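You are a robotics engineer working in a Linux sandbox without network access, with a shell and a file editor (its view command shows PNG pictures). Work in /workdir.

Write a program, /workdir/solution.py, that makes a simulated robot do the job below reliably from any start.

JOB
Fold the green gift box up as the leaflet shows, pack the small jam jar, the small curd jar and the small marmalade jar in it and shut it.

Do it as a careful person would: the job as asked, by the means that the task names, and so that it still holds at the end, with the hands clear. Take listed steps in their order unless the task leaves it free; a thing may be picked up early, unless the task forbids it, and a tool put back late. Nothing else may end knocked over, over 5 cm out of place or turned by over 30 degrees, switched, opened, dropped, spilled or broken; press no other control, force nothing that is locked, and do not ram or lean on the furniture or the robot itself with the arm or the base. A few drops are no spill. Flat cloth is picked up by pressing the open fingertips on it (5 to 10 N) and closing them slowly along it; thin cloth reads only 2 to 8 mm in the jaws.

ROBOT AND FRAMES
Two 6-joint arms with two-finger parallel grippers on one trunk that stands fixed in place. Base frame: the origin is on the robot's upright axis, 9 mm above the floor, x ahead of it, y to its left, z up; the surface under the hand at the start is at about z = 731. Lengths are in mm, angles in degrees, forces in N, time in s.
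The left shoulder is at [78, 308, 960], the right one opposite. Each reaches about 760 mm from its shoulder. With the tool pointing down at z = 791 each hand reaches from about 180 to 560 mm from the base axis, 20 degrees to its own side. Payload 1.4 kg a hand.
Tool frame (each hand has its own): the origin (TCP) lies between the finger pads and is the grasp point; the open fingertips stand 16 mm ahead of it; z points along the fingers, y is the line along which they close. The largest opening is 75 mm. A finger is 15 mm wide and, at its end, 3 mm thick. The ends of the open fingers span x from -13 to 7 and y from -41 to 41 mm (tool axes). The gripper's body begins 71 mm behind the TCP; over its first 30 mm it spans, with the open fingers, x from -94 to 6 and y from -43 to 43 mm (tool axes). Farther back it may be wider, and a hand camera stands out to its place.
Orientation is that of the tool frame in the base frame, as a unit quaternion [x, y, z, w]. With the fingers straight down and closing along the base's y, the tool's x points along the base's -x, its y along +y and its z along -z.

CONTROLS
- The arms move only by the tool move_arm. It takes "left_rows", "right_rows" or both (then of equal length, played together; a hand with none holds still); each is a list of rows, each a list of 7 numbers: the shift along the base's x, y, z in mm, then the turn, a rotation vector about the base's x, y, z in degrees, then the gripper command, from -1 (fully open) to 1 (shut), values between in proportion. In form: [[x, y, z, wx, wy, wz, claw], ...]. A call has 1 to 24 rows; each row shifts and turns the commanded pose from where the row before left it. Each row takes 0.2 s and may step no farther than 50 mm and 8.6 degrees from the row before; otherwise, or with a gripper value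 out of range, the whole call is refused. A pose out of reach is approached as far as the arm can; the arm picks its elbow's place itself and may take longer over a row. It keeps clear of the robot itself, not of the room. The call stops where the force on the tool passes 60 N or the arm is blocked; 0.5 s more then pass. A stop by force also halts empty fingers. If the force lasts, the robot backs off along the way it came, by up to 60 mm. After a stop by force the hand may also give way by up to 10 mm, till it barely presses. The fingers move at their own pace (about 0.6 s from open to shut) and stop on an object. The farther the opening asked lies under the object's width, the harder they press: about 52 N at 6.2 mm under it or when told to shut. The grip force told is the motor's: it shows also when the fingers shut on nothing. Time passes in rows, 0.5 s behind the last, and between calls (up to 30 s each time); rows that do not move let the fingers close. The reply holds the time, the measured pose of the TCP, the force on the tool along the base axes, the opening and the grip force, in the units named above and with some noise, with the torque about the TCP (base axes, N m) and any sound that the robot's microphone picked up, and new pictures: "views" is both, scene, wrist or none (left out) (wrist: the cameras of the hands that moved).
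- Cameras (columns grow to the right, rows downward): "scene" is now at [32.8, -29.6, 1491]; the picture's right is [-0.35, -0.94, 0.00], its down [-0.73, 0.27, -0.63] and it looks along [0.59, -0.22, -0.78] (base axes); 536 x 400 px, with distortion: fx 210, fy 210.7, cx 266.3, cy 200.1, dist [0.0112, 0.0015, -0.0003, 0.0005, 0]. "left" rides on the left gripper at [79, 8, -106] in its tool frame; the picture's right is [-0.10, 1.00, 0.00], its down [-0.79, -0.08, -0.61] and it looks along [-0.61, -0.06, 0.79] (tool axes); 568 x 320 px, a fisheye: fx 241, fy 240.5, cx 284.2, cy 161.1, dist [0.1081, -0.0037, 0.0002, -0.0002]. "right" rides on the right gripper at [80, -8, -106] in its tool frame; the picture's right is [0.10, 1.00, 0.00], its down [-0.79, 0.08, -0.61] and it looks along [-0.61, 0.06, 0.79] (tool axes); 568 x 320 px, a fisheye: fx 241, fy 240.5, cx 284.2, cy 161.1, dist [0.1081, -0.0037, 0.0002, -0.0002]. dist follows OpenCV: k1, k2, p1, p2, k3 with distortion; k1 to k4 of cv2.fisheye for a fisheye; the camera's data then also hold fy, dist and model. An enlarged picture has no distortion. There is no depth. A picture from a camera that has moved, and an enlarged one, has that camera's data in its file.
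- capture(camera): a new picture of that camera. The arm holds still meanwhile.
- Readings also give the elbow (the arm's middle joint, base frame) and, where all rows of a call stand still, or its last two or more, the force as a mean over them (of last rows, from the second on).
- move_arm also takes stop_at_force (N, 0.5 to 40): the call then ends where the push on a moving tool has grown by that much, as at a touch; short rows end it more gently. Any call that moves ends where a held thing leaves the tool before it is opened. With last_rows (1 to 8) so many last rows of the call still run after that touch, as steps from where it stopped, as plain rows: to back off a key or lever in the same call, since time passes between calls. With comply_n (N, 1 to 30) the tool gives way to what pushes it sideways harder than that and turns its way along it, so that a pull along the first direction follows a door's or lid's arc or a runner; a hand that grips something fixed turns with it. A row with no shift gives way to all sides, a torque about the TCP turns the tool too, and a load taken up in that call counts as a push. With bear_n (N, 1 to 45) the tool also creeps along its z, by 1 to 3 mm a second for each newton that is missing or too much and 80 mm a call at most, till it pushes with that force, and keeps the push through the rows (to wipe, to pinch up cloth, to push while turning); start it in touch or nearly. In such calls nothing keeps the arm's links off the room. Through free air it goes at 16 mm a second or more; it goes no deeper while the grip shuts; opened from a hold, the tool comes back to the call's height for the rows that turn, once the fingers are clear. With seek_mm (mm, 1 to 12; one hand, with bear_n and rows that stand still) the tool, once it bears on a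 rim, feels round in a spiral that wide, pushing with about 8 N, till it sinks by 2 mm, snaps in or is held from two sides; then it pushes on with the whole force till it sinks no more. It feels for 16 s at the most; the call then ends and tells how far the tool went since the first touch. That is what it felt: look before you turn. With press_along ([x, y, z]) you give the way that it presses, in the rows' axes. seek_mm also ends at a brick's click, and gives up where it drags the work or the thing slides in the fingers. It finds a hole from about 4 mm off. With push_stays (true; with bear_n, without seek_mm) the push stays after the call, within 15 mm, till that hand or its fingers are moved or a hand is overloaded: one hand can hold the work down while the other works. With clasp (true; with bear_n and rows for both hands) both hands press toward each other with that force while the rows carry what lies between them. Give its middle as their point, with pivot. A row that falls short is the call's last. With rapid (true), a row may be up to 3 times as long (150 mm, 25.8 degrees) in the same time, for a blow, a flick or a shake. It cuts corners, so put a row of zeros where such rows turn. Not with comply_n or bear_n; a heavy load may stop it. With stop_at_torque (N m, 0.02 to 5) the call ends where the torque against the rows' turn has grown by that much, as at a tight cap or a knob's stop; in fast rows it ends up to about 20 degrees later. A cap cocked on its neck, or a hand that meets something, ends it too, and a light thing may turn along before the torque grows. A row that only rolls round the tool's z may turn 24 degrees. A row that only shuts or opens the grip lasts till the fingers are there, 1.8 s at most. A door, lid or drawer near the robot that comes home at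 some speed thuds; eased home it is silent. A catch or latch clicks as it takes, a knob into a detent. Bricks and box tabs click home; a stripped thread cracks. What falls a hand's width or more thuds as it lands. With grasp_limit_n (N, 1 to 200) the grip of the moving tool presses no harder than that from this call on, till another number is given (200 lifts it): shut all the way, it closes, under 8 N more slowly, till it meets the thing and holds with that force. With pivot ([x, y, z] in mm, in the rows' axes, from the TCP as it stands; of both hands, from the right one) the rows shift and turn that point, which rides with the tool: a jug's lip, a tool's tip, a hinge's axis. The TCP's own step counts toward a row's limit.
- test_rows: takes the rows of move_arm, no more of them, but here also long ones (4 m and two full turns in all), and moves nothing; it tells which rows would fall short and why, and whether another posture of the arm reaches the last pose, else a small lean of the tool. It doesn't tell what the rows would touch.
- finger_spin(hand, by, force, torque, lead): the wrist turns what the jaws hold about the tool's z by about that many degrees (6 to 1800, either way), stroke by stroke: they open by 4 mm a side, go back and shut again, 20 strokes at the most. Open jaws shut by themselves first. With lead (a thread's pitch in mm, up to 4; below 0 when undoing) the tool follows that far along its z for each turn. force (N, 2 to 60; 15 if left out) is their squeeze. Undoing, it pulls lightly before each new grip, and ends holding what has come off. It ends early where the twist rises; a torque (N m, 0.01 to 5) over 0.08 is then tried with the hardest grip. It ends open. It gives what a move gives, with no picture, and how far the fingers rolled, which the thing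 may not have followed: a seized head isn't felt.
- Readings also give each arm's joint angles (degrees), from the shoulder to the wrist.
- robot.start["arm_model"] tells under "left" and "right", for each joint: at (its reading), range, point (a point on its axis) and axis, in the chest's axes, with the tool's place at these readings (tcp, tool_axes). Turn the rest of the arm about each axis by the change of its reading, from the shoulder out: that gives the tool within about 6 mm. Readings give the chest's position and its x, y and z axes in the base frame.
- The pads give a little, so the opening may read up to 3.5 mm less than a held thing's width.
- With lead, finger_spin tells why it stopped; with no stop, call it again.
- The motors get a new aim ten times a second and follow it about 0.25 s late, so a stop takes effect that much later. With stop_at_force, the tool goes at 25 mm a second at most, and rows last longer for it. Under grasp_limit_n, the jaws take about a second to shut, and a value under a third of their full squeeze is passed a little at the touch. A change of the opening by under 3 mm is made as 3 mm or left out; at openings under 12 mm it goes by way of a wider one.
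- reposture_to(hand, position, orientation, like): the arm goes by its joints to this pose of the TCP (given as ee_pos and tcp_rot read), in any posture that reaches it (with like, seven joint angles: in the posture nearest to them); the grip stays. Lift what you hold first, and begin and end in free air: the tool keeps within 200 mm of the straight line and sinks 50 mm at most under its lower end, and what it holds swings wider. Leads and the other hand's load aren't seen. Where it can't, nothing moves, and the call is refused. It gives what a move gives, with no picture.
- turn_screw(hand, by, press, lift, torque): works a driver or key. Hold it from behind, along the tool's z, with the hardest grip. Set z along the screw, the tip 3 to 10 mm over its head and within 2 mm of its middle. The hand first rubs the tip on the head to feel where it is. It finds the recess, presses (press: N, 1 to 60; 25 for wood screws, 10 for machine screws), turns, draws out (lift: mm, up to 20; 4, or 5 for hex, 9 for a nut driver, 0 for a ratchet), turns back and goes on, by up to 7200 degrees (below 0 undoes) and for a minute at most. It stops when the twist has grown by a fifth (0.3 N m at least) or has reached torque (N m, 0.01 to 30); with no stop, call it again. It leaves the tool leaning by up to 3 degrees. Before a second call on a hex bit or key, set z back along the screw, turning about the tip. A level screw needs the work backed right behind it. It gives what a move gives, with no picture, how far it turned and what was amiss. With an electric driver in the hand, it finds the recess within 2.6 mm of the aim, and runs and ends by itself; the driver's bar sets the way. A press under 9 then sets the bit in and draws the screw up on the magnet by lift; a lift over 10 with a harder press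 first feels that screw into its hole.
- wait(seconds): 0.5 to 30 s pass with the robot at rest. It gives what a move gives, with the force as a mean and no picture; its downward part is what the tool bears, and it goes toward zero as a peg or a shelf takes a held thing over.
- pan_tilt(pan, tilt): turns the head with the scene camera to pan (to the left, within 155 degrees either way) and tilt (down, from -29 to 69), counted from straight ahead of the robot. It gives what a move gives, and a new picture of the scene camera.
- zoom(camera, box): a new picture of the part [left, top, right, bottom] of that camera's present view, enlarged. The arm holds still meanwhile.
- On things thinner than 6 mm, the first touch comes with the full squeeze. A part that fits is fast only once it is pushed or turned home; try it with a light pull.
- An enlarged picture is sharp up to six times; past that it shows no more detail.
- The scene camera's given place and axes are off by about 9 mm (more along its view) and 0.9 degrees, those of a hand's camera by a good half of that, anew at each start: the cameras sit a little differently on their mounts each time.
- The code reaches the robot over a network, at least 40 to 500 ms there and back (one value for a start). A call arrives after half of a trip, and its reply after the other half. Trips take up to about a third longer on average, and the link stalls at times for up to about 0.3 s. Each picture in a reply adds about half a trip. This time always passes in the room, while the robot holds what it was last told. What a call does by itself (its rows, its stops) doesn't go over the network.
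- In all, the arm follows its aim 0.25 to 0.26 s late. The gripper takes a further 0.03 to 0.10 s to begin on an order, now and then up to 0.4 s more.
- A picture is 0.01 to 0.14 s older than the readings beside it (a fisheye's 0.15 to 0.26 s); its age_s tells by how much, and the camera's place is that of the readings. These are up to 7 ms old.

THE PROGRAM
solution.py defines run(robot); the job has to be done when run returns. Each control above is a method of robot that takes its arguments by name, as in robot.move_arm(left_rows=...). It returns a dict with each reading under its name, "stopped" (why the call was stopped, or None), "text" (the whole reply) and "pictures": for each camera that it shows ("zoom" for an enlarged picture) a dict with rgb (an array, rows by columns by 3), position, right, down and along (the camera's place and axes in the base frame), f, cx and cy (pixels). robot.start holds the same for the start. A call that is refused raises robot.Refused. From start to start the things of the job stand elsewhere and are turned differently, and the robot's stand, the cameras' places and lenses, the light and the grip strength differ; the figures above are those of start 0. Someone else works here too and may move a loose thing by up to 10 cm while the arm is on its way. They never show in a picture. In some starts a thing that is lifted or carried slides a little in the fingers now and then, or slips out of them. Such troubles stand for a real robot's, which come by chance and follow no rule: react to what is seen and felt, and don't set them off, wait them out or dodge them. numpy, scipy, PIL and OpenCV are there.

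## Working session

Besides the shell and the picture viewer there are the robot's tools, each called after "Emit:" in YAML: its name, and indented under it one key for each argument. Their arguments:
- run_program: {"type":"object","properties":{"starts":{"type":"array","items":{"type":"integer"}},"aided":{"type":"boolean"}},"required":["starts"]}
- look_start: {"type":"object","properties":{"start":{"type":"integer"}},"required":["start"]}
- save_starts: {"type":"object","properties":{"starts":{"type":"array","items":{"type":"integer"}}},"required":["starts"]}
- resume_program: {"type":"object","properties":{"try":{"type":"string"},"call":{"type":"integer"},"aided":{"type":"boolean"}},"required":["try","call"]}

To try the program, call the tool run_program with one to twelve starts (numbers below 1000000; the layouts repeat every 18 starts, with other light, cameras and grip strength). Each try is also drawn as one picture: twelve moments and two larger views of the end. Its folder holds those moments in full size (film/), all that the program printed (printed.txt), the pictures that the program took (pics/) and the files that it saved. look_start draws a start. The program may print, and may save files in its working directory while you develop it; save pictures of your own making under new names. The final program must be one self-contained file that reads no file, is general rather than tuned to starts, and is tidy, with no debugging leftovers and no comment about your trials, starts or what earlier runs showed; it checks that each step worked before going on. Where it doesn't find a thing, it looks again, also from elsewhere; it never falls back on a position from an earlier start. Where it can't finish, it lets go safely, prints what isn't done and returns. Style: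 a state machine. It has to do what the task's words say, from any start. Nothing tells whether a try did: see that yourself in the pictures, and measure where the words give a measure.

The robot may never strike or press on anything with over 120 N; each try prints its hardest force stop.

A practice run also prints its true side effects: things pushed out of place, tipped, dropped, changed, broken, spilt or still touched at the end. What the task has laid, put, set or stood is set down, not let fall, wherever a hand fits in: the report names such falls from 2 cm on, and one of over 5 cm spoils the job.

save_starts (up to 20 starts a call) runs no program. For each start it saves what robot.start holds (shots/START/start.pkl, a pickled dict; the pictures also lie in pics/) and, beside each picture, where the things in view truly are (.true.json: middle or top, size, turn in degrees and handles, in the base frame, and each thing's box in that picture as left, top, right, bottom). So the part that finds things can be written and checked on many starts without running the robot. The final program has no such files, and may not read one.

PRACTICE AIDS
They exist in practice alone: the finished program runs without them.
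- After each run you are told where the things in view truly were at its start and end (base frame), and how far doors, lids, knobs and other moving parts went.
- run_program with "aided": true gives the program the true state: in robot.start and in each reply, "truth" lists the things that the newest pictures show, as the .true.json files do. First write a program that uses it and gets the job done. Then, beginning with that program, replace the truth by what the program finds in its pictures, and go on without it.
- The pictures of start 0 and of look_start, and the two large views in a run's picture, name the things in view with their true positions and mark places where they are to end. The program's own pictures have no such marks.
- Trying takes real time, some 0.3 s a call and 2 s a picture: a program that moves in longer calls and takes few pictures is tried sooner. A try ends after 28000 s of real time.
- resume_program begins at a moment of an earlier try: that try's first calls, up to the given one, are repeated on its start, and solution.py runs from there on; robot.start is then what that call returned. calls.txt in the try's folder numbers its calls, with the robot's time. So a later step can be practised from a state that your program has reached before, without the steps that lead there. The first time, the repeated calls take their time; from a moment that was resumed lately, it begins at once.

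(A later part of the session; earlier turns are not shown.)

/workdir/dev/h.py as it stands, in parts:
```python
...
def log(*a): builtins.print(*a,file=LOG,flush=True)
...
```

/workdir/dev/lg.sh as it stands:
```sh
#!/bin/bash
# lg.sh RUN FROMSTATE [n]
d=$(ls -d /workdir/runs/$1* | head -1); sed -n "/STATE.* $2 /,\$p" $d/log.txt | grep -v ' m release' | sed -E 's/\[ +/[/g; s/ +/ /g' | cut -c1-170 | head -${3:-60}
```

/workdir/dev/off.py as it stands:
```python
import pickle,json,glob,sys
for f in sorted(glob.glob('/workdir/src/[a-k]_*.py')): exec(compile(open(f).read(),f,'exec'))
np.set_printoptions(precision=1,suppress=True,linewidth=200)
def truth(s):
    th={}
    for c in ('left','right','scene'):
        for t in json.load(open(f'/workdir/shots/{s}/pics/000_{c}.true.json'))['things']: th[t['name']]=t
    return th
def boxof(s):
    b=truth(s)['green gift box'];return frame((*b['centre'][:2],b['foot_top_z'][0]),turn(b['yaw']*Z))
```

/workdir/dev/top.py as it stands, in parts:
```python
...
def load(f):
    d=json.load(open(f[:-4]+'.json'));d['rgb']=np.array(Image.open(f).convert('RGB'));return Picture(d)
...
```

```bash
cd /workdir && dev/lg.sh 098_start2 LID 40; dev/lg.sh 098_start9 LID 30; grep -n "def .*lid\|def tuck\|def shut" runs/086_start10/solution.py | head -20
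```

```text
STATE 425 LID box 402 4 -85 rw=54 lw=54 rt=94 lt=93 ro=90 rfe=89 ri=86 lo=90 lfe=89 li=86 rbe=90
 426 m enter_wings L[-190 -16 141] lag[0 1 -1] F[1 0 -1] w0.0 R[186 -15 139] lag[4 0 1] F[0 0 1] w35.9
 427 m enter_wings L[-163 54 147] lag[-1 1 0] F[-1 0 0] w46.0 R[161 55 147] lag[3 -1 -1] F[2 -2 1] w45.0
 428 look enter_wings l #69 172/194 err[3.3 1.4] -0.8 lid=-10 lw=54/54
 429 look enter_wings r #70 156/175 err[3.1 1.6] -0.8 lid=-10 rw=53/54
 430 m enter_wings L[-81 -9 79] lag[-1 -6 -5] F[0 -1 -3] w62.1 R[71 -17 84] lag[11 3 -11] F[2 1 -4] w62.1
 431 look enter_wings l #71 163/190 err[3.2 -1.1] 0.1 lid=57
 432 look enter_wings r #72 127/171 err[4.8 0.5] -0.1 lid=57
 433 m leave_lid R[187 -16 139] lag[3 1 1] F[1 0 1] w62.4
 434 look leave_lid r #74 150/175 err[3.3 2.9] 0.3 lid=56/58 flap=67/66
 435 m shut_lid R[53 -23 146] lag[5 2 -1] F[0 0 0] w62.4
 436 look shut_lid r #75 112/126 err[3.7 2.4] 0.4 lid=58/58 flap=65/66
 437 m shut_lid R[39 -30 99] lag[1 7 5] F[0 1 0] w59.5
 438 m leave_lid L[-190 -18 142] lag[0 3 -2] F[0 0 -1] w61.9
 439 look leave_lid l #76 175/190 err[3.2 -0.8] -0.1 lid=57/59 flap=70/66
 440 m press L[-91 -9 79] lag[1 -1 1] F[1 0 -2] w0.0
 441 look press l #77 152/159 err[3.6 -0.9] -0.0
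 442 m press L[-93 -13 65] lag[3 3 1] F[2 0 -4] w0.0
 443 m press L[-96 -13 63] lag[6 3 3] F[2 0 -18] w0.0
 444 m shut_lid R[40 -24 97] lag[0 7 6] F[0 2 -1] w53.8
 445 m shut_lid R[41 -23 95] lag[-1 13 5] F[-1 6 -4] w42.1
 446 m shut_lid R[42 -26 78] lag[-2 7 5] F[-1 5 -3] w45.2
 447 m shut_lid R[39 -33 78] lag[1 1 3] F[-1 -1 -3] w54.9
 448 m shut_lid R[39 -34 67] lag[1 0 -1] F[-2 1 -6] w54.6
 449 m shut_lid R[41 -36 64] lag[-1 1 1] F[-1 0 -16] w54.6
 450 m shut_lid R[36 -34 68] lag[5 -2 -4] F[-1 1 -3] w64.5
 451 m lift_off R[34 -33 89] lag[2 0 0] F[0 0 1] w64.7
 452 m lift_off R[34 -35 149] lag[2 1 -1] F[0 0 1] w64.7
 453 m lift_off L[-93 -13 84] lag[-2 0 -2] F[-1 0 0] w0.0
 454 m lift_off L[-94 -14 144] lag[-1 2 -2] F[0 0 0] w0.0
 455 m shut_lid L[-189 -16 141] lag[-1 1 -1] F[0 0 0] w0.0 R[185 -17 141] lag[5 2 -1] F[1 0 1] w64.7
 456 look shut_lid l #78 193/231 err[3.2 0.7] -0.8 lid=54
 457 look shut_lid r #81 145/183 err[4.1 1.2] -0.6 lid=55
!! Trying to shut the lid: the lid panel stands at 55 degrees.
STATE 465 LID box 404 5 -83 rw=88 lw=88 lt=93 rt=94 flap=56 rfe=90 lo=90 ro=90 lfe=90 ri=86 li=86
 466 m find_box_again L[-447 -110 241] lag[-1 1 -1] F[0 0 -1] w14.0 R[422 -208 241] lag[4 1 -1] F[1 0 -2] w74.6
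 468 look find_box_again s #84 101/177 err[6.5 -0.3] -0.3
 469 m enter_wings L[-189 -17 142] lag[-1 2 -2] F[2 1 -3] w14.0 R[187 -16 140] lag[3 1 0] F[0 1 -1] w74.6
 470 m enter_wings L[-164 -9 111] lag[0 1 -2] F[0 0 1] w45.5 R[159 -8 108] lag[5 1 1] F[5 -6 -2] w45.8
 471 look enter_wings l #86 122/142 err[4.1 0.5] -0.4 lid=54/58 flap=65/56 lw=87/88
STATE 394 LID box 401 -1 -89 rw=55 lw=53 rt=94 lt=94 ro=90 rfe=89 lo=90 ri=86 lfe=90 li=85 rbe=90
 395 m enter_wings L[-194 -16 142] lag[4 1 -2] F[1 1 -2] w0.0 R[190 -16 141] lag[0 1 -1] F[-1 0 -1] w36.0
 396 m enter_wings L[-167 56 148] lag[3 -2 -2] F[2 1 -1] w46.0 R[164 54 147] lag[0 1 0] F[0 0 0] w45.0
 397 look enter_wings l #67 151/183 err[11.6 -1.3] -0.2 lid=-11 lw=53/53
 398 look enter_wings r #68 179/199 err[11.5 -1.2] -0.3 lid=-10 rw=54/55
 399 m enter_wings L[-86 -12 74] lag[4 -3 0] F[1 0 -3] w61.9 R[82 -11 73] lag[-1 -3 1] F[1 -1 -1] w62.5
 400 look enter_wings l #69 139/173 err[9.9 -2.9] -0.5 lid=65
 401 look enter_wings r #70 155/178 err[10.6 -1.5] -0.3 lid=65
 402 m leave_lid R[190 -15 141] lag[0 0 -1] F[0 0 -1] w62.4
 403 look leave_lid r #71 156/166 err[12.4 1. ] -0.0 lid=63/64 flap=68/66
 404 m shut_lid R[58 -31 136] lag[1 1 0] F[0 0 0] w62.4
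 405 look shut_lid r #72 120/136 err[11.9 0. ] -0.1 lid=65/64 flap=66/66
 406 m shut_lid R[44 -32 97] lag[-4 9 7] F[0 0 -1] w59.4
 407 m leave_lid L[-193 -14 142] lag[3 -1 -2] F[0 0 -2] w61.9
 408 look leave_lid l #73 130/149 err[11.5 -3.3] -0.4 lid=60/62 flap=71/66
 409 m press L[-93 -11 80] lag[3 1 0] F[1 0 -2] w0.0
 410 look press l #74 121/146 err[12. -3.3] -0.3
 411 m press L[-96 -13 65] lag[6 3 1] F[2 0 -5] w0.0
 412 m press L[-97 -13 64] lag[7 3 2] F[2 0 -18] w0.0
 413 m shut_lid R[41 -24 98] lag[-1 8 5] F[0 2 -1] w53.5
 414 m shut_lid R[42 -22 98] lag[-2 12 2] F[-1 6 -6] w42.1
 415 m shut_lid R[42 -31 80] lag[-2 13 3] F[-2 8 -8] w45.3
 416 m shut_lid R[43 -37 78] lag[-3 5 2] F[0 -1 -4] w53.9
 417 m shut_lid R[42 -39 68] lag[-2 4 -2] F[-2 1 -8] w53.5
 418 m shut_lid R[44 -39 65] lag[-4 4 0] F[-2 1 -17] w53.5
 419 m shut_lid R[42 -44 67] lag[2 5 -2] F[0 1 -2] w65.2
 420 m lift_off R[40 -43 89] lag[2 -1 -2] F[0 0 1] w65.4
 421 m lift_off R[42 -45 147] lag[1 1 0] F[0 0 1] w65.4
 422 m lift_off L[-98 -12 86] lag[2 -1 -2] F[0 0 0] w0.0
 423 m lift_off L[-99 -13 146] lag[3 0 -2] F[0 0 0] w0.0
889:def slide(r,h,goal,B1):
1041:def wing_grip(h,lid,a,skew=0,back=0,b=25):
1055:def flap_grip(h,lid,a,skew=0,back=0):
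1070:def corner(h,lid,a,u,clear,w,f=0,g=0,b=33):
1084:    def G(h,*x): g=corner(h,*x);return g._replace(push=g.push-(1.5*Z if x[0]>lid else 0))
1089:def tuck_goal(h,lid,a,c=38,w=0,f=0,g=0):
1094:def tuck(r,h):
```

```bash
cd /workdir && sed -n 1066,1135p runs/086_start10/solution.py; ls runs/098_start2; cat dev/pv.py; cat dev/lv.py
```

```text
    r.folds.update(lid=0,flap=64);lift_off(r,o,60);look(r,h,free=['lid','flap'],doubt=6);r.mark()
def two_tips(a,b,wrist,camera,push=0*Z):
    y=unit(b-a);z=-unit(wrist-y*(wrist@y));x=np.cross(y,z);s=np.sign(x@camera)
    return Goal(frame((a+b)/2,np.column_stack([s*x,s*y,z])),float(np.linalg.norm(b-a)),push)
def corner(h,lid,a,u,clear,w,f=0,g=0,b=33):
    T=panel_frames({'back':89,'lid':lid})['lid'];p=vec(u,LID_Y+66,-3-clear)
    return MG(h,Goal(T@about(p,-a*Y)@pointing(p+w/2*Z,vec(cos(b),sin(b),0),Y),w,f*T[:3,2]-g*X))
def pack_jar(r,h,p,slot):
    P=inverse(r.box)@easy(h,vec(*p,r.box[2,3]+20),5)
    r.move(**{h:[Goal(up(P,110),75),P]});r.settle(h);r.move(**{h:Goal(P,0)},grasp_limit_n=20,rest=5)
    toe=heading(P)+180;Q=frame(vec(*slot,23.5),turn(((180 if h=='right' else 0)-toe)*Z)@P[:3,:3])
    r.move(**{h:[up(P,100),up(Q,90)]});look(r,h);r.move(**{h:up(Q,50)});r.settle(h);r.move(**{h:Goal(Q,push=-Z)},speed=50);r.rep('placed',h,cam=h)
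    r.move(**{h:[Goal(Q,52),None,None,up(Q,110),over_side(r,h)]},grasp_limit_n=200)
def enter_wings(r):
    lid=r.folds['lid']
    r.move(**{h:Goal(up(corner(h,lid,2,165,8,48).pose,15),46) for h in HANDS})
    for h in HANDS: look(r,h,free=['lid',h+' wing'],doubt=4)
    lid=r.folds['lid']
    def G(h,*x): g=corner(h,*x);return g._replace(push=g.push-(1.5*Z if x[0]>lid else 0))
    r.move(**{h:[G(h,*x) for x in [(lid,0,125,12,46),(lid,-5,68,7,46,0,2),(20,-10,66,0,42,1.2,2),(42,-18,62,0,40,1.7,1.5),(55,-35,60,0,50,1.7,0,32)]] for h in HANDS},speed=80,rest=1)
    r.folds.update({'lid':48,'left wing':88,'right wing':88});r.rep('wings in',*HANDS,cam='scene');r.expect_box(r.box@frame((0,-8,0)),8,2)
    for h in HANDS: look(r,h,free=['lid'],doubt=6)
    r.move(**{h:corner(h,52,-45,58,0,62,1.2,0,28) for h in HANDS},speed=80);r.folds['lid']=52;r.rep('kept',*HANDS,cam='right');r.mark()
def tuck_goal(h,lid,a,c=38,w=0,f=0,g=0):
    F=panel_frames({'back':89,'lid':lid,'flap':a})
    p,q=carry(F['lid'],(40,LID_Y+60,-2)),carry(F['flap'],(40,FLAP_Y+c,-1))
    if w: q=p+w*vec(0,-cos(6),-sin(6))
    return MG(h,two_tips(p,q,vec(.45,0,1),X,f*F['lid'][:3,2]+g*F['flap'][:3,2]))
def tuck(r,h):
    o=OTHER[h]
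    def leave(x): r.move(**{x:[corner(x,52,-45,66,8,62,0,0,28),corner(x,52,-45,140,45,62,0,0,28),over_side(r,x)]})
    leave(h);r.estimate.box_may_have_moved(3,1);look(r,h,free=['lid','flap'],doubt=5)
    lid,a=r.folds['lid'],r.folds['flap'];G=tuck_goal(h,lid,a,30);r.move(**{h:G._replace(pose=back_off(G.pose,45))});look(r,h,free=['lid','flap'],doubt=3)
    r.move(**{h:[tuck_goal(h,lid,a,30),tuck_goal(h,52,80,32,0,2,1)]},speed=80);r.folds.update(lid=52,flap=80);r.rep('taken',h,cam=h)
    leave(o);r.estimate.box_may_have_moved(3,1);look(r,o,free=['lid','flap'],doubt=5);r.mark()
    press(r,o,M(o,hand_pose((90,-10,66),70,(20,-8))),16);r.mark()
    for x in [(52,100,36,0,2,3),(52,122,38,0,3,5),(64,118,38,0,4,5),(76,100,38,55,4),(90,90,38,55,4),(91,90,38,55,14)]:
        r.move(**{h:tuck_goal(h,*x)},speed=60,rest=2);r.folds.update(lid=x[0],flap=x[1]);r.rep(f'{x}',h,cam=o)
    r.mark();r.move(**{h:Goal(r.pose(h),65)});lift_off(r,h,80);r.rep('released',h,cam='scene');r.move(**{h:over_side(r,h)});lift_off(r,o,80);r.call('wait',seconds=20);r.rep('end',cam='scene');r.mark()
def run(robot):
    r=Dev(robot,('084_start10',439))
    r.move(left=over_side(r,'left'),right=over_side(r,'right'));enter_wings(r);tuck(r,'right')
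calls.txt
film
film.png
log.txt
looks.pkl
pics
printed.txt
solution.py
states.pkl
# usage: pv.py RUN cols scale name... (substring of pics or film/ files)
import sys,glob,cv2,numpy as np
run=glob.glob(f'/workdir/runs/{sys.argv[1]}*')[0];cols=int(sys.argv[2]);S=float(sys.argv[3]);ims=[]
for a in sys.argv[4:]:
    a,*crop=a.split(':')
    for f in sorted(glob.glob(f'{run}/{a}*.png' if '/' in a else f'{run}/pics/*{a}*.png')):
        im=cv2.imread(f)
        if crop: l,t,r,b=map(int,crop[0].split(','));im=im[t:b,l:r]
        im=cv2.resize(im,None,fx=S,fy=S,interpolation=cv2.INTER_CUBIC if S>1 else cv2.INTER_AREA);cv2.putText(im,f.split('/')[-1][:-4],(3,14),0,.5,(0,255,255),1);ims.append(im)
h=max(i.shape[0] for i in ims);w=max(i.shape[1] for i in ims);out=np.zeros((h*-(-len(ims)//cols),w*cols,3),np.uint8)
for k,i in enumerate(ims): out[k//cols*h:k//cols*h+i.shape[0],k%cols*w:k%cols*w+i.shape[1]]=i
cv2.imwrite('/workdir/view/m.png',out)
# usage: lv.py run i j ... : overlays of looks (red: before, yellow: after)
exec(open('/workdir/dev/off.py').read())
def getpic(L):
    p=Picture.__new__(Picture);p.__dict__.update(L['pic']);p.rgb=p.rgb.astype(np.float32);return p
def after(L,change=None):
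    c=L['out'][0] if change is None else change
    return nudged(L['camera'],c),{**L['folds'],**{n:L['folds'][n]+d for n,d in zip(L['free'],c[6:])}}
def draw(p,*states,S=2):
    im=cv2.resize(np.clip(p.rgb,0,255).astype(np.uint8),None,fx=S,fy=S,interpolation=cv2.INTER_CUBIC)
    for (cam,folds),col in zip(states,((255,0,0),(255,255,0))):
        for x,y in green_outline(p,cam,folds)[:,4:6]: cv2.circle(im,(int((x+.5)*S),int((y+.5)*S)),1,col,-1)
    return im
if __name__=='__main__':
    Ls=pickle.load(open(glob.glob(f'/workdir/runs/{sys.argv[1]}*/looks.pkl')[0],'rb'))
    ims=[draw(getpic(Ls[int(i)]),(Ls[int(i)]['camera'],Ls[int(i)]['folds']),after(Ls[int(i)])) for i in sys.argv[2:]]
    im=np.concatenate(ims,0)
    cv2.imwrite('/workdir/view/lv.png',im[...,::-1])
```

```bash
cd /workdir && for s in 1 2 5 8 9 10; do echo == $s; grep -E ' m (jars_on_table|find_box_again)|^  ! .*(stop|left the tool)' runs/098_start$s/log.txt | sed -E 's/\[ +/[/g; s/ +/ /g; s/[LR]\[[^]]*\] //g; s/F\[[^]]*\] w[0-9.]+//g; s/ m [a-z_]+//' | cut -c1-150 | tr '\n' ';' ; echo; done
```

```text
== 1
 2 lag[0 1 0]  lag[-1 0 0] ; 8 lag[-1 1 0]  lag[0 1 -1] ; 20 lag[0 1 0]  lag[0 1 -1] ; 32 lag[0 1 0]  lag[0 1 0] ; 323 lag[-1 2 -1]  lag[-2 2 0] ; 337 lag[-2 2 0]  lag[-3 2 1] ; 356 lag[-1 1 -1]  lag[-3 3 0] ; 375 lag[-2 1 -2]  lag[-3 2 0] ; 460 lag[-2 1 -2]  lag[-4 2 0] ;
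== 2
 2 lag[-1 0 -1]  lag[1 0 0] ; 8 lag[1 -1 0]  lag[0 1 1] ; 22 lag[0 -1 -1]  lag[-1 0 0] ; 35 lag[-4 2 0]  lag[0 1 0] ; 48 lag[-2 2 -1]  lag[0 1 0] ; 312 lag[1 3 0]  lag[4 0 1] ; 325 lag[0 2 -2]  lag[2 1 1] ; 340 lag[-1 3 -2]  lag[3 1 0] ; 361 lag[-1 1 1]  lag[3 1 1] ; 382 lag[-1 0 -1]  lag[4 1 1] ; 466 lag[-1 1 -1]  lag[4 1 -1] ;
== 5
 2 lag[-1 0 -1]  lag[3 2 -1] ; 8 lag[0 1 0]  lag[2 -1 0] ; 22 lag[0 0 0]  lag[0 0 0] ; 353 lag[-1 1 -2]  lag[1 -1 0] ; 366 lag[0 0 -4]  lag[2 1 -2] ; 385 lag[-2 2 -2]  lag[2 3 1] ; 406 lag[-1 0 -3]  lag[1 0 1] ; 490 lag[-2 -1 -2]  lag[2 1 -1] ;
== 8
 2 lag[1 0 1]  lag[0 -1 0] ; 8 lag[0 0 1]  lag[-1 0 -1] ; 22 lag[-1 0 1]  lag[0 0 -3] ; 36 lag[0 0 0]  lag[0 1 -1] ; 52 lag[-2 1 0]  lag[-1 0 -2] ; ! 291 stopped in row 24 (left hand): the held thing left the tool; the commanded pose is now the measured one; 336 lag[7 4 5]  lag[-3 9 6] ; 352 lag[7 5 5]  lag[-3 10 8] ; 366 lag[4 4 6]  lag[-5 11 9] ; 387 lag[7 5 5]  lag[-5 11 8] ; 408 lag[7 5 5]  lag[-4 10 8] ; 467 lag[7 4 3]  lag[-6 9 5] ;
== 9
 2 lag[0 -1 -1]  lag[0 -1 0] ; 8 lag[0 0 0]  lag[-1 0 -1] ; 20 lag[0 0 0]  lag[-1 0 -1] ; 32 lag[0 0 0]  lag[0 0 -2] ; 44 lag[1 0 0]  lag[-1 0 -2] ; 303 lag[1 0 -1]  lag[2 3 0] ; 315 lag[1 1 -1]  lag[1 4 0] ; 335 lag[2 2 -3]  lag[1 4 1] ; 353 lag[3 0 -2]  lag[1 3 0] ; 435 lag[3 0 -3]  lag[0 1 -1] ;
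== 10
 2 lag[1 1 1]  lag[1 0 -1] ; 8 lag[-1 0 0]  lag[-1 1 0] ; 20 lag[-1 2 -2]  lag[-1 0 -1] ; 35 lag[1 1 -3]  lag[-1 0 -1] ; 49 lag[1 2 -2]  lag[0 1 -2] ; 330 lag[-1 0 -1]  lag[2 1 0] ; 344 lag[1 0 -1]  lag[1 1 1] ; 356 lag[0 0 0]  lag[1 2 -1] ; 375 lag[-2 -1 -1]  lag[2 2 -1] ; 395 lag[0 -1 -2]  lag[-1 0 2] ; 478 lag[0 -3 0]  lag[-1 2 0] ;
```

```bash
cd /workdir && dev/lg.sh 098_start8 PACK 80 | grep -E 'set_down|pack_jar|!' | head -50; dev/lg.sh 098_start0 CLEAR 45
```

```text
 350 m set_down R[352 103 8] lag[0 15 10] F[0 1 -1] w41.9
 351 m set_down R[352 106 70] lag[0 11 8] F[-1 1 3] w52.8
 364 m set_down L[-250 149 7] lag[4 14 10] F[1 1 -2] w41.9
 365 m set_down L[-249 157 72] lag[2 6 6] F[1 -1 3] w52.9
 377 m pack_jar L[-10 3 100] lag[6 6 6] F[0 -2 2] w41.7
 378 look pack_jar l #63 80/88 err[-1.5 0.3] -0.1
 379 m pack_jar L[-13 2 83] lag[9 7 10] F[0 -2 3] w41.7
 380 m pack_jar L[-9 0 86] lag[6 9 7] F[0 -2 2] w41.7
 381 m pack_jar L[-10 5 89] lag[6 4 4] F[0 -2 2] w41.7
 382 m pack_jar L[-6 8 91] lag[2 1 2] F[1 -2 3] w41.7
 383 m pack_jar L[-3 9 93] lag[-1 0 1] F[0 -2 3] w41.7
 384 m set_down L[-13 -2 13] lag[9 11 8] F[0 -2 0] w41.7
 385 m set_down L[-11 2 106] lag[7 7 5] F[0 -2 3] w52.6
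 386 m pack_jar L[-197 -21 134] lag[7 6 6] F[1 1 1] w52.6
 399 m pack_jar R[59 -17 98] lag[-7 12 8] F[-1 -2 3] w41.5
 400 look pack_jar r #64 169/192 err[-3.1 0.9] -0.0
 401 m pack_jar R[60 -15 85] lag[-7 10 9] F[-1 -2 3] w41.5
 402 m pack_jar R[61 -14 83] lag[-9 9 10] F[-1 -2 4] w41.5
 403 m pack_jar R[57 -10 88] lag[-5 5 6] F[-1 -2 4] w41.5
 404 m pack_jar R[53 -5 93] lag[-1 0 0] F[-1 -2 4] w41.5
 405 m set_down R[58 -14 10] lag[-6 9 11] F[-1 -2 2] w41.5
 406 m set_down R[58 -14 103] lag[-5 9 8] F[-1 -2 5] w53.5
 407 m pack_jar R[194 -27 133] lag[-4 12 7] F[-1 1 2] w53.5
 419 m pack_jar L[-60 -11 99] lag[8 6 7] F[0 -2 3] w42.0
 420 look pack_jar l #65 189/223 err[-5.1 0.8] 0.6
 421 m pack_jar L[-60 -11 86] lag[8 6 7] F[1 -2 2] w42.0
 422 m pack_jar L[-58 -13 83] lag[7 8 9] F[0 -2 3] w42.0
 423 m pack_jar L[-56 -7 90] lag[4 2 3] F[1 -2 3] w42.0
 424 m pack_jar L[-51 -6 93] lag[-1 1 0] F[0 -2 3] w42.0
 425 m pack_jar L[-52 -4 94] lag[0 -1 -1] F[0 -2 3] w42.0
 426 m set_down L[-47 -1 48] lag[-5 -4 -27] F[4 2 -18] w42.0
 427 m set_down L[-59 -10 105] lag[7 5 6] F[1 -2 4] w52.9
 428 m pack_jar L[-196 -21 136] lag[6 6 4] F[2 1 0] w52.9
STATE 7 CLEAR box 461 -156 -66 jam[639, 136, 751] cur[380, 135, 751] mar[583, -428, 751]
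 plan [395. 0.] -175 [420. 0.] -90 table 295 -6 [-705. 540.] [442. -314. 92.]
 8 m jars_on_table L[-630 51 241] lag[-1 1 -1] F[0 0 0] w75.0 R[172 -306 238] lag[2 2 2] F[0 0 0] w75.0
 12 m take_jar L[-302 40 77] lag[0 3 2] F[0 0 0] w75.0
 14 m take_jar L[-306 31 51] lag[-1 1 2] F[0 0 0] w75.0
 15 m take_jar L[-307 32 51] lag[0 1 2] F[-1 0 1] w75.0
 16 m take_jar L[-308 32 17] lag[1 0 1] F[0 0 -1] w75.0
 17 m take_jar L[-308 31 16] lag[2 2 2] F[0 0 -1] w41.8
 18 m move_jar L[-551 184 39] lag[2 3 1] F[0 0 0] w41.8
 19 m set_down L[-550 182 15] lag[2 5 4] F[0 0 -2] w41.8
 20 m set_down L[-550 187 79] lag[2 0 0] F[0 0 1] w52.8
 21 m jars_on_table L[-632 51 241] lag[1 1 -1] F[0 0 0] w52.8 R[173 -305 239] lag[1 1 1] F[0 0 0] w75.0
 25 m take_jar L[-193 283 78] lag[-1 -1 -1] F[0 1 -1] w74.8
 27 m take_jar L[-207 266 77] lag[0 1 1] F[0 0 0] w74.8
 29 m take_jar L[-204 265 55] lag[-1 1 -2] F[0 1 -2] w74.8
 30 m take_jar L[-206 264 49] lag[1 2 4] F[0 0 -1] w74.8
 31 m take_jar L[-205 266 53] lag[-1 0 -1] F[0 1 -1] w74.8
 32 m take_jar L[-205 265 18] lag[0 1 -1] F[1 1 -2] w74.8
 33 m take_jar L[-206 265 15] lag[1 1 2] F[0 0 -1] w0.0
!! Trying to stand the jars aside: the left hand holds no jar.
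STATE 39 CLEAR box 461 -156 -66 jam[698, 125, 751] cur[419, 423, 751] mar[583, -428, 751]
 plan [395. 0.] -175 [420. 0.] -90 table 295 -6 [-705. 540.] [442. -314. 92.]
 40 m find_box_again L[-631 51 242] lag[0 2 -2] F[0 0 -1] w14.0 R[173 -304 239] lag[0 1 1] F[0 0 0] w75.0
 42 look find_box_again s #3 526/551 err[-4.1 -2.6] -0.2
 43 m jars_on_table L[-632 51 242] lag[1 1 -2] F[0 0 -2] w14.0 R[173 -304 239] lag[0 1 1] F[0 0 0] w75.0
 47 m take_jar L[-159 332 80] lag[-1 1 -3] F[0 1 -1] w74.6
 49 m take_jar L[-178 310 76] lag[1 3 1] F[0 0 0] w74.6
 51 m take_jar L[-174 314 54] lag[-1 0 -2] F[0 1 -1] w74.6
 52 m take_jar L[-173 313 18] lag[-2 1 -1] F[0 1 -1] w74.6
 53 m take_jar L[-175 311 14] lag[0 3 4] F[0 0 0] w0.0
!! Trying to stand the jars aside: the left hand holds no jar.
END 59 State.CLEAR box 461 -156 -66 cpu 5
```

```bash
cd /workdir && cat src/d_table.py
```

```text
# ---------------------------------------------------------------- the table and what is on it

TABLE_GUESS = 735.0  # height of the table top until it has been measured
CELL = 5.0
GRID = np.stack(np.meshgrid(np.arange(50, 1000, CELL), np.arange(-800, 800, CELL), indexing="ij"), -1)
IN_FRONT = (abs(GRID - (500, 0)) < (200, 450)).all(-1)
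JAR_RADIUS, JAR_HEIGHT, LABEL_RADIUS = 21.5, 40.0, 15.0


def top_view(picture, camera, height):
    """The colours of GRID at a height, and which of its cells the picture holds."""
    points = carry(inverse(camera), at_height(GRID.reshape(-1, 2), height))
    pixels = picture.project(points).reshape(GRID.shape)
    return picture.colours(pixels), picture.holds(pixels, 1)


def seen_at(picture, camera, pixels, height):
    """The points at a height that the pixels show."""
    rays = picture.rays(pixels) @ camera[:3, :3].T
    return camera[:3, 3] + rays * (height - camera[2, 3]) / np.minimum(rays[:, 2:], -0.2)


def colours_in_front(picture):
    rgb, held = top_view(picture, picture.pose, TABLE_GUESS)
    return rgb[held & IN_FRONT]


def white_balance(picture):
    """The gains that make the table top a light grey."""
    rgb = colours_in_front(picture)
    level = np.percentile(rgb.mean(1), 85)
    rgb = rgb[rgb.max(1) < 250]
    white = np.median(rgb[rgb.min(1) >= np.percentile(rgb.min(1), 90)], 0)
    return 205 / level * white.mean() / white


def card_greenness(pictures):
    rgb = np.concatenate([colours_in_front(picture) for picture in pictures])
    values = greenness(rgb[rgb[:, 1] > 60])
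    require(np.any(values > 0.06), "nothing green is in view")
    return float(np.median(values[values > 0.06]))


def grown(mask, cells):
    return cv2.dilate(mask.astype(np.uint8), cv2.getStructuringElement(cv2.MORPH_ELLIPSE, (2 * cells + 1,) * 2))


def draw_box(place, folds, eye, size, corner):
    """What the box hides of the table from an eye, on a map whose first cell lies at corner."""
    drawn = np.zeros(size, np.uint8)
    for outline in box_outlines(folds):
        rays = carry(place, outline) - eye
        cells = (eye[:2] + rays[:, :2] * (place[2, 3] - eye[2]) / rays[:, 2:] - corner) / CELL
        cv2.fillPoly(drawn, [np.round(cells[:, ::-1] * 8).astype(np.int32)], 1, shift=3)
    return drawn


def find_box(picture, camera, folds, near, reach, swing):
    """The box's place within reach (mm) and swing (degrees) of near, or None."""
    rgb, held = top_view(picture, camera, near[2, 3])
    votes = np.where(picture.is_card(rgb), 1, -1 * (rgb.max(-1) > 90)) * held
    votes, best, place = np.pad(votes.astype(np.float32), 66), 0.4, None
    within = (np.linalg.norm(GRID - near[:2, 3], axis=-1) < reach).astype(np.uint8)
    for angle in range(-swing, swing + 1, 3):
        turned = near @ frame(axes=turn(angle * Z))
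        shape = draw_box(turned, folds, camera[:3, 3], (133, 133), near[:2, 3] - 66 * CELL)
        scores = cv2.matchTemplate(votes, (2.0 * shape - grown(shape, 4)).astype(np.float32), cv2.TM_CCORR)
        _, score, _, (column, row) = cv2.minMaxLoc(scores / shape.sum(), within)
        if score > best:
            best, place = score, frame((*GRID[row, column], near[2, 3]), turned[:3, :3])
    return place


class Table:
    """The table's near edge, its ends and the leaflet that stands on it.

    Its frame has x pointing across the table from the near edge, and y along that edge.
    """

    def __init__(self, picture, camera, blank):
        rgb, held = top_view(picture, camera, blank[2, 3])
        shown = held & (grown(draw_box(blank, {}, camera[:3, 3], held.shape, GRID[0, 0]), 3) == 0)
        rgb, cells = cv2.blur(rgb, (3, 3))[shown], at_height(GRID[shown], 0)
        grey = np.ptp(rgb, axis=1) < 0.08 * rgb.max(1) + 8
        votes = np.where(grey | (rgb.min(1) > 175), rgb.min(1) > 115, -1)
        marks = np.arange(-1000, 1000, CELL)

        def near_edge(angle):
            counts = np.histogram(cells @ vec(cos(angle), sin(angle), 0), marks, weights=votes)[0]
            rise = np.convolve(counts, [1] * 5 + [-1] * 5, "same")
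            return rise.max(), marks[rise.argmax()] + 5, angle

        _, distance, angle = max(map(near_edge, range(-50, 51)))
        self.frame = frame(axes=turn(angle * Z)) @ frame(distance * X)
        depth, along, _ = carry(inverse(self.frame), cells).T
        band = (depth > 15) & (depth < 400)
        total = np.cumsum(np.histogram(along[band], marks, weights=np.minimum(votes, 0.3)[band])[0] - 0.1)
        last = np.argmax(total - np.minimum.accumulate(total))
        self.ends = marks[np.argmin(total[:last + 1]) + 1], marks[last]
        drawn = picture.is_card(rgb) & (depth > 250) & (along > self.ends[0] + 150) & (along < self.ends[1] - 150)
        self.leaflet = None
        if drawn.sum() > 50:
            foot = np.percentile(depth[drawn], 2)
            right, left = np.percentile(along[drawn & (depth < foot + 110)], (1, 99))
            self.leaflet = foot - 40, right - 35, left + 55

    def margin(self, points):
        """How far points of the base frame lie inside the table's edges."""
        depth, along, _ = carry(inverse(self.frame), points).T
        return np.minimum(depth, np.minimum(along - self.ends[0], self.ends[1] - along))

    def leaflet_gap(self, points):
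        depth, along, _ = carry(inverse(self.frame), points).T
        foot, right, left = self.leaflet or (np.inf, 0, 0)
        return np.maximum(foot - depth, np.maximum(right - along, along - left))


class Jar(NamedTuple):
    middle: np.ndarray
    hue: float
    upright: bool  # the round label on its lid is seen lying level
    fit: float


def jar_outline(picture, camera, middle):
    ring = [(JAR_RADIUS * cos(angle), JAR_RADIUS * sin(angle)) for angle in range(0, 360, 15)]
    rims = np.concatenate([at_height(ring, z) for z in (-JAR_HEIGHT / 2, JAR_HEIGHT / 2)])
    return cv2.convexHull(picture.project(carry(inverse(camera), middle + rims)).astype(np.float32))


def jar_of_patch(picture, camera, height, patch, holes, hue):
    """The jar that a coloured patch with holes would be."""
    def middle_of(outline):
        moments = cv2.moments(outline)
        pixel = vec(moments["m10"], moments["m01"]) / (moments["m00"] + 1e-9)
        return seen_at(picture, camera, pixel, height + JAR_HEIGHT / 2)[0]

    seen = cv2.convexHull(patch.astype(np.float32))
    middle, upright = middle_of(seen), False
    middle += middle - middle_of(jar_outline(picture, camera, middle))
    for hole in holes:
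        rim = seen_at(picture, camera, hole, height + JAR_HEIGHT)[:, :2]
        centre = np.linalg.lstsq(at_height(2 * rim, 1.0), (rim ** 2).sum(1), rcond=None)[0][:2]
        radii = np.linalg.norm(rim - centre, axis=1)
        if abs(radii.mean() - LABEL_RADIUS) < 3 and radii.std() < 1.2:
            middle, upright = vec(*centre, height + JAR_HEIGHT / 2), True
    expected = jar_outline(picture, camera, middle)
    common, _ = cv2.intersectConvexConvex(seen, expected)
    return Jar(middle, hue, upright, common / (cv2.contourArea(seen) + cv2.contourArea(expected) - common))


def find_jars(picture, camera, height):
    """The red, orange and yellow jars that stand at a height."""
    hue, saturation, value = cv2.split(cv2.cvtColor(cv2.GaussianBlur(picture.rgb, (3, 3), 0), cv2.COLOR_RGB2HSV))
    jars = []
    for tint, least in itertools.product(range(-12, 61, 8), (0.2, 0.33, 0.46)):
        mask = (abs(wrap(hue - tint)) < 13) & (saturation > least) & (saturation * value > 16)
        contours, tree = cv2.findContours(mask.astype(np.uint8), cv2.RETR_CCOMP, cv2.CHAIN_APPROX_NONE)
        large = [(index, contour) for index, contour in enumerate(contours) if cv2.contourArea(contour) > 60]
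        for index, patch in large:
            if tree[0, index, 3] < 0:
                holes = [hole for number, hole in large if tree[0, number, 3] == index]
                tone = float(np.median(wrap(hue[patch[:, 0, 1], patch[:, 0, 0]])))
                jars.append(jar_of_patch(picture, camera, height, patch, holes, tone))
    return distinct([jar for jar in jars if jar.fit > (0.25 if jar.upright else 0.55)])


def distinct(jars):
    """The best sighting of each jar, best first."""
    kept = []
    for jar in sorted(jars, key=lambda jar: -jar.fit - jar.upright):
        if all(np.linalg.norm(jar.middle - other.middle) > 35 for other in kept):
            kept.append(jar)
    return kept
```

```bash
cd /workdir && ls runs/098_start0/pics | head -40; python3 dev/pv.py 098_start0 2 1.3 _left; sed -n 25,34p runs/098_start0/calls.txt | cut -c1-200
```

```text
000_left.json
000_left.png
000_right.json
000_right.png
000_scene.json
000_scene.png
001_scene.json
001_scene.png
003_scene.json
003_scene.png
004_zoom.json
004_zoom.png
005_left.json
005_left.png
006_right.json
006_right.png
007_scene.json
007_scene.png
009_zoom.json
009_zoom.png
010_zoom.json
010_zoom.png
011_zoom.json
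011_zoom.png
014_left.json
014_left.png
025_zoom.json
025_zoom.png
026_zoom.json
026_zoom.png
027_zoom.json
027_zoom.png
030_left.json
030_left.png
032_left.json
032_left.png
049_scene.json
049_scene.png
050_zoom.json
050_zoom.png
25 38.2 s move_arm
26 38.9 s capture
27 40.9 s move_arm
28 41.6 s capture
29 43.0 s move_arm
30 43.9 s move_arm
31 45.0 s move_arm
32 46.4 s move_arm
33 50.9 s move_arm
34 52.0 s move_arm
```

View /workdir/view/m.png

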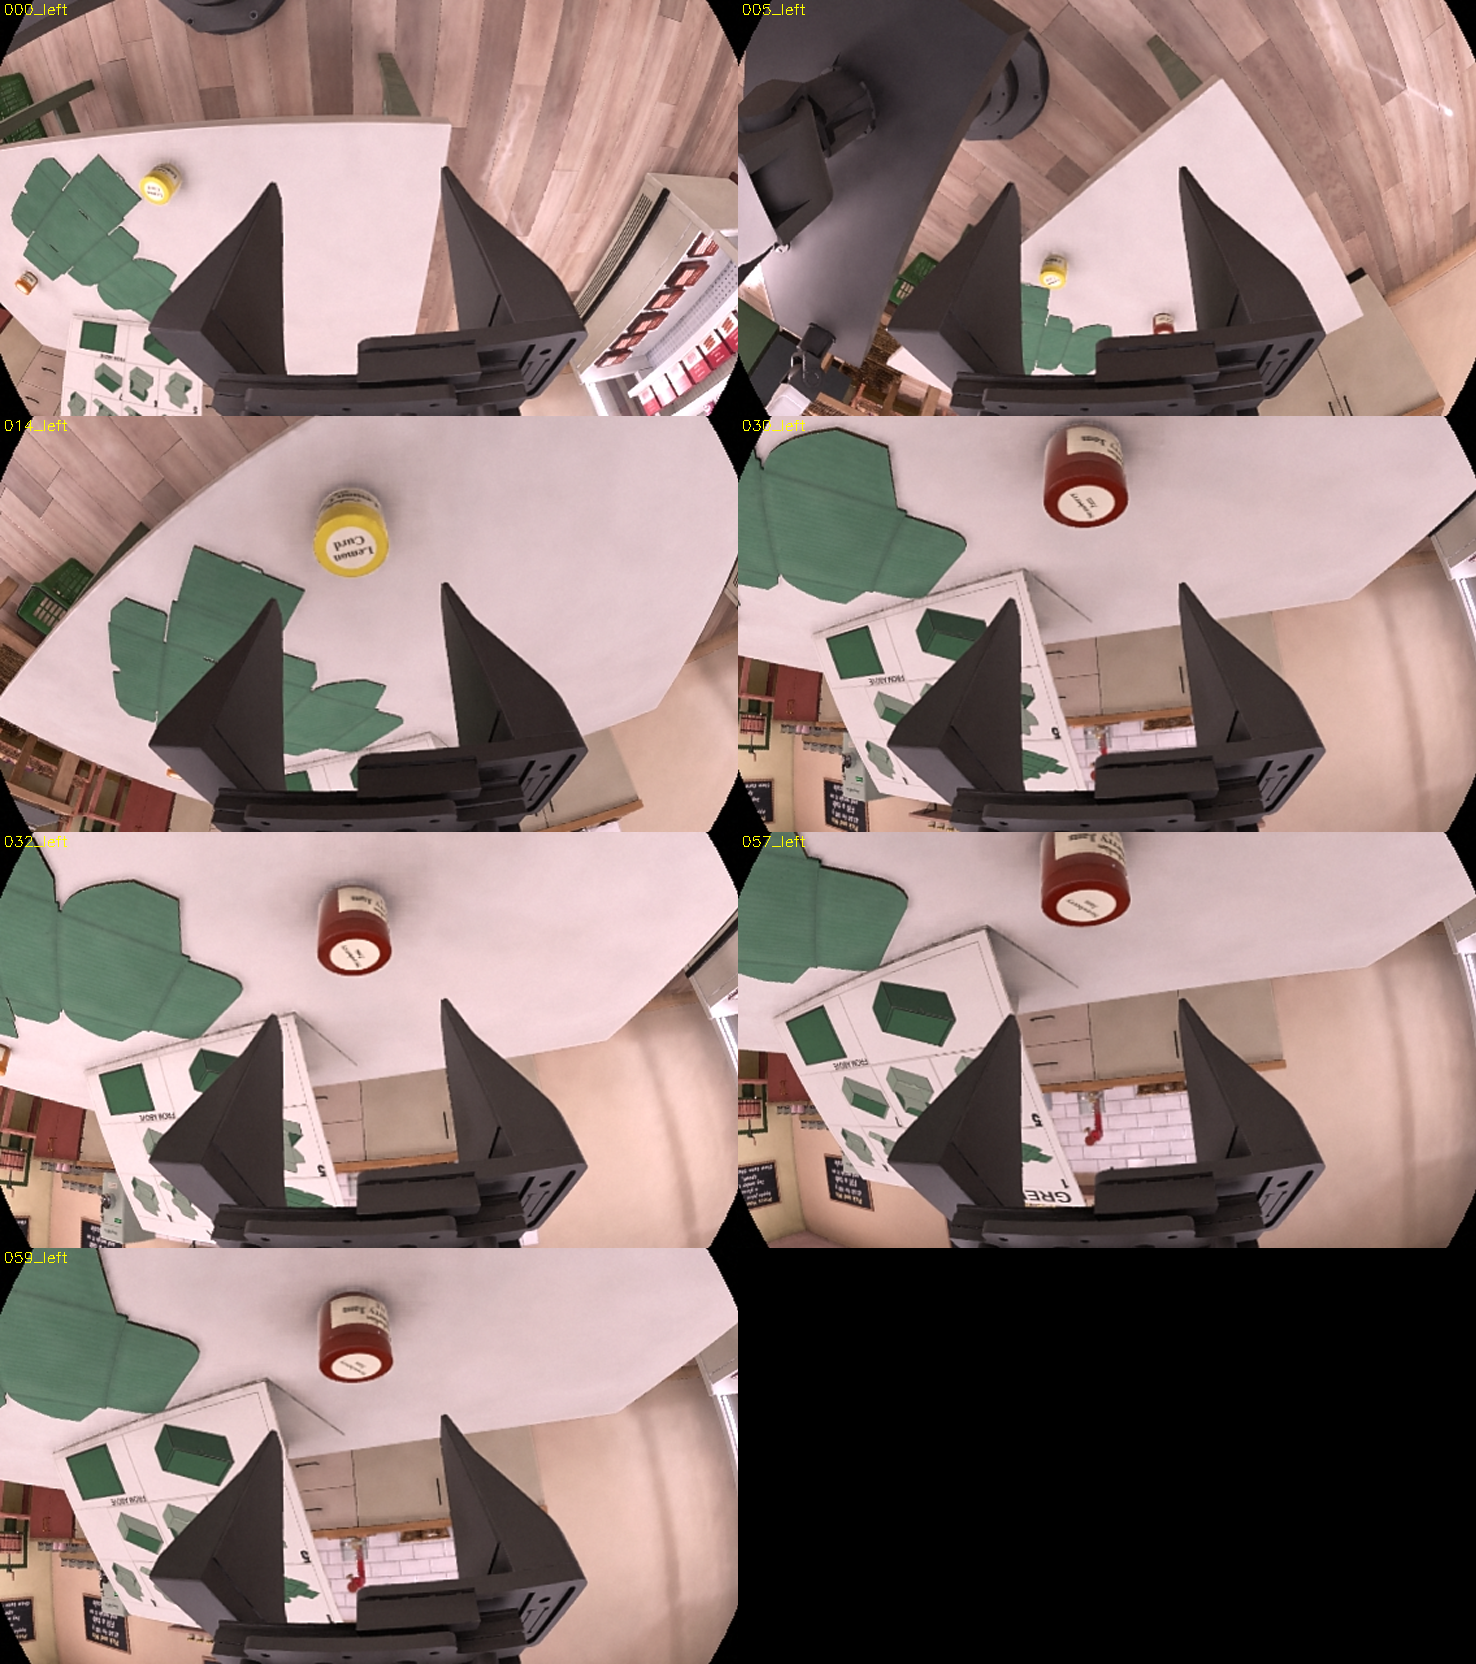

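```bash
cd /workdir && cat src/b_cam.py | sed -n 55,101p; cat dev/off.py; dev/lg.sh 098_start8 WINGS 40 | grep -E 'STATE|enter_wings|!'; cat runs/098_start0/pics/030_left.json | head -c 600
```

```text
    def colours(self, pixels):
        return sample(self.rgb, pixels)

    def is_card(self, rgb):
        return greenness(rgb) > 0.6 * self.card


def sample(image, pixels):
    """Values of the image at an array of pixels whose last axis is (column, row)."""
    pixels = np.asarray(pixels, np.float32)
    if pixels.ndim == 2:
        return sample(image, pixels[:, None])[:, 0]
    return cv2.remap(image, pixels[..., 0], pixels[..., 1], cv2.INTER_LINEAR, borderMode=cv2.BORDER_REPLICATE)


def greenness(rgb):
    """Well above 0 on the card, about 0 on anything grey."""
    r, g, b = np.moveaxis(rgb, -1, 0)
    return (g - 0.75 * r - 0.25 * b) / (g + r + 20.0)


def steepest_rise(profiles, offsets, allowed=True):
    """Where each row of profiles rises most, to a fraction of a step, and by how much."""
    rise = np.zeros_like(profiles)
    rise[:, 2:-2] = profiles[:, 4:] + profiles[:, 3:-1] - profiles[:, 1:-3] - profiles[:, :-4]
    best = np.clip(np.argmax(rise * allowed, 1), 1, len(offsets) - 2)
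    rows = np.arange(len(profiles))
    before, peak, after = rise[rows, best - 1], rise[rows, best], rise[rows, best + 1]
    shift = np.clip(0.5 * (after - before) / np.maximum(2 * peak - before - after, 1e-6), -1, 1)
    strength = (rise * allowed)[rows, best]
    return offsets[best] + shift * (offsets[1] - offsets[0]), strength


def solve(residuals, values, spread, tolerance, rounds=3):
    """Robust least squares; spread is how far each value is expected to lie from zero."""
    values = np.array(values, float)
    for _ in range(rounds):
        error = residuals(values)
        jacobian = np.column_stack([(residuals(values + 1e-2 * step) - error) / 1e-2
                                    for step in np.eye(len(values))])
        change = np.zeros(len(values))
        for _ in range(4):
            weight = 1 / (1 + ((error + jacobian @ change) / tolerance) ** 2) / tolerance ** 2
            information = jacobian.T @ (jacobian * weight[:, None]) + np.diag(1 / spread ** 2)
            change = -np.linalg.solve(information, jacobian.T @ (weight * error) + values / spread ** 2)
        values += change
    return values, np.linalg.inv(information)
import pickle,json,glob,sys
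for f in sorted(glob.glob('/workdir/src/[a-k]_*.py')): exec(compile(open(f).read(),f,'exec'))
np.set_printoptions(precision=1,suppress=True,linewidth=200)
def truth(s):
    th={}
    for c in ('left','right','scene'):
        for t in json.load(open(f'/workdir/shots/{s}/pics/000_{c}.true.json'))['things']: th[t['name']]=t
    return th
def boxof(s):
    b=truth(s)['green gift box'];return frame((*b['centre'][:2],b['foot_top_z'][0]),turn(b['yaw']*Z))
STATE 428 WINGS box 376 2 -91 lt=94 lo=90 lfe=89 li=86 lbe=89 lid=-33 front=89 back=89 flap=16 rt=92 jam[389, 1, 757] cur[367, 53, 757] mar[365, -38, 757]
STATE 438 FLAP box 386 7 -94 rw=52 lw=55 lt=94 rt=92 lo=90 ro=90 li=86 rbe=89 ri=87 lbe=89 lfe=89
STATE 452 LID box 384 9 -93 lw=55 rw=52 lt=94 rt=92 ro=90 rfe=89 lo=90 lfe=89 ri=87 li=86 lbe=90
 453 m enter_wings L[-197 -22 136] lag[7 7 4] F[1 1 0] w0.0 R[194 -25 133] lag[-4 10 7] F[0 1 2] w36.1
 454 m enter_wings L[-171 43 144] lag[7 6 2] F[4 5 -3] w46.0 R[167 40 139] lag[-3 8 7] F[-2 2 -2] w45.1
 455 look enter_wings l #74 177/205 err[-4.1 1.1] -0.4 lid=-6 lw=55/55
 456 look enter_wings r #75 192/204 err[-3.9 1.1] -0.4 lid=-6 rw=52/52
 457 m enter_wings L[-92 -29 62] lag[10 14 12] F[2 2 -1] w61.9 R[92 -32 58] lag[-10 18 16] F[1 2 1] w61.9
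 458 LOST enter_wings #76 [(21, 259), (24, 265)] box 292 26 -87 rw=52 rbe=90 rt=92 lw=55 lbe=90 ro=90 ri=87 lt=94 li=86 lo=90 rfe=89
!! Trying to shut the lid: the box doesn't look as it should.
STATE 466 LID box 286 31 -89 lw=55 rw=52 flap=64 lid=-6 rt=92 lt=94 lbe=90 rbe=90 ro=90 ri=87 lo=90
 470 m enter_wings L[-197 -23 136] lag[7 8 4] F[2 2 -1] w75.0 R[194 -26 133] lag[-4 11 7] F[0 1 2] w75.0
 470 m enter_wings L[-197 -23 136] lag[33 13 -32] F[2 2 -1] w75.0 R[194 -26 133] lag[-30 16 -29] F[0 1 2] w75.0
!! Trying to shut the lid: the right hand can't reach its place.
{"position": [514.1, 176.7, 878.7], "right": [0.346, 0.9357, 0.068], "down": [0.2255, -0.1533, 0.9621], "along": [0.9107, -0.3176, -0.2641], "f": 241.0, "cx": 284.2, "cy": 161.1, "fy": 240.5, "dist": [0.1081, -0.0037, 0.0002, -0.0002], "model": "fisheye", "age_s": 0.191}
```

```bash
cd /workdir && grep -h "look pack_jar" runs/098_start8/log.txt runs/098_start2/log.txt; cat > /tmp/v.py <<'E'
exec(open('/workdir/dev/lv.py').read().split("if __name__")[0])
ims=[]
for run,idx in (('098_start8',(63,64,65)),('098_start2',None)):
    Ls=pickle.load(open(f'/workdir/runs/{run}/looks.pkl','rb'))
    idx=idx or [int(re.search(r'#(\d+)',l)[1]) for l in open(f'/workdir/runs/{run}/log.txt') if 'look pack_jar' in l]
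    ims.append(np.concatenate([Ls[i]['pic']['rgb'] for i in idx],0))
cv2.imwrite('/workdir/view/m.png',np.concatenate(ims,1)[...,::-1])
E
python3 /tmp/v.py
```

```text
  378 look pack_jar l #63 80/88 err[-1.5  0.3] -0.1
  400 look pack_jar r #64 169/192 err[-3.1  0.9] -0.0
  420 look pack_jar l #65 189/223 err[-5.1  0.8] 0.6
  352 look pack_jar l #59 71/73 err[5.4 1.4] -1.0
  373 look pack_jar l #60 158/183 err[4.5 0.9] 0.1
  394 look pack_jar r #61 148/160 err[4.2 0.8] -0.8
```

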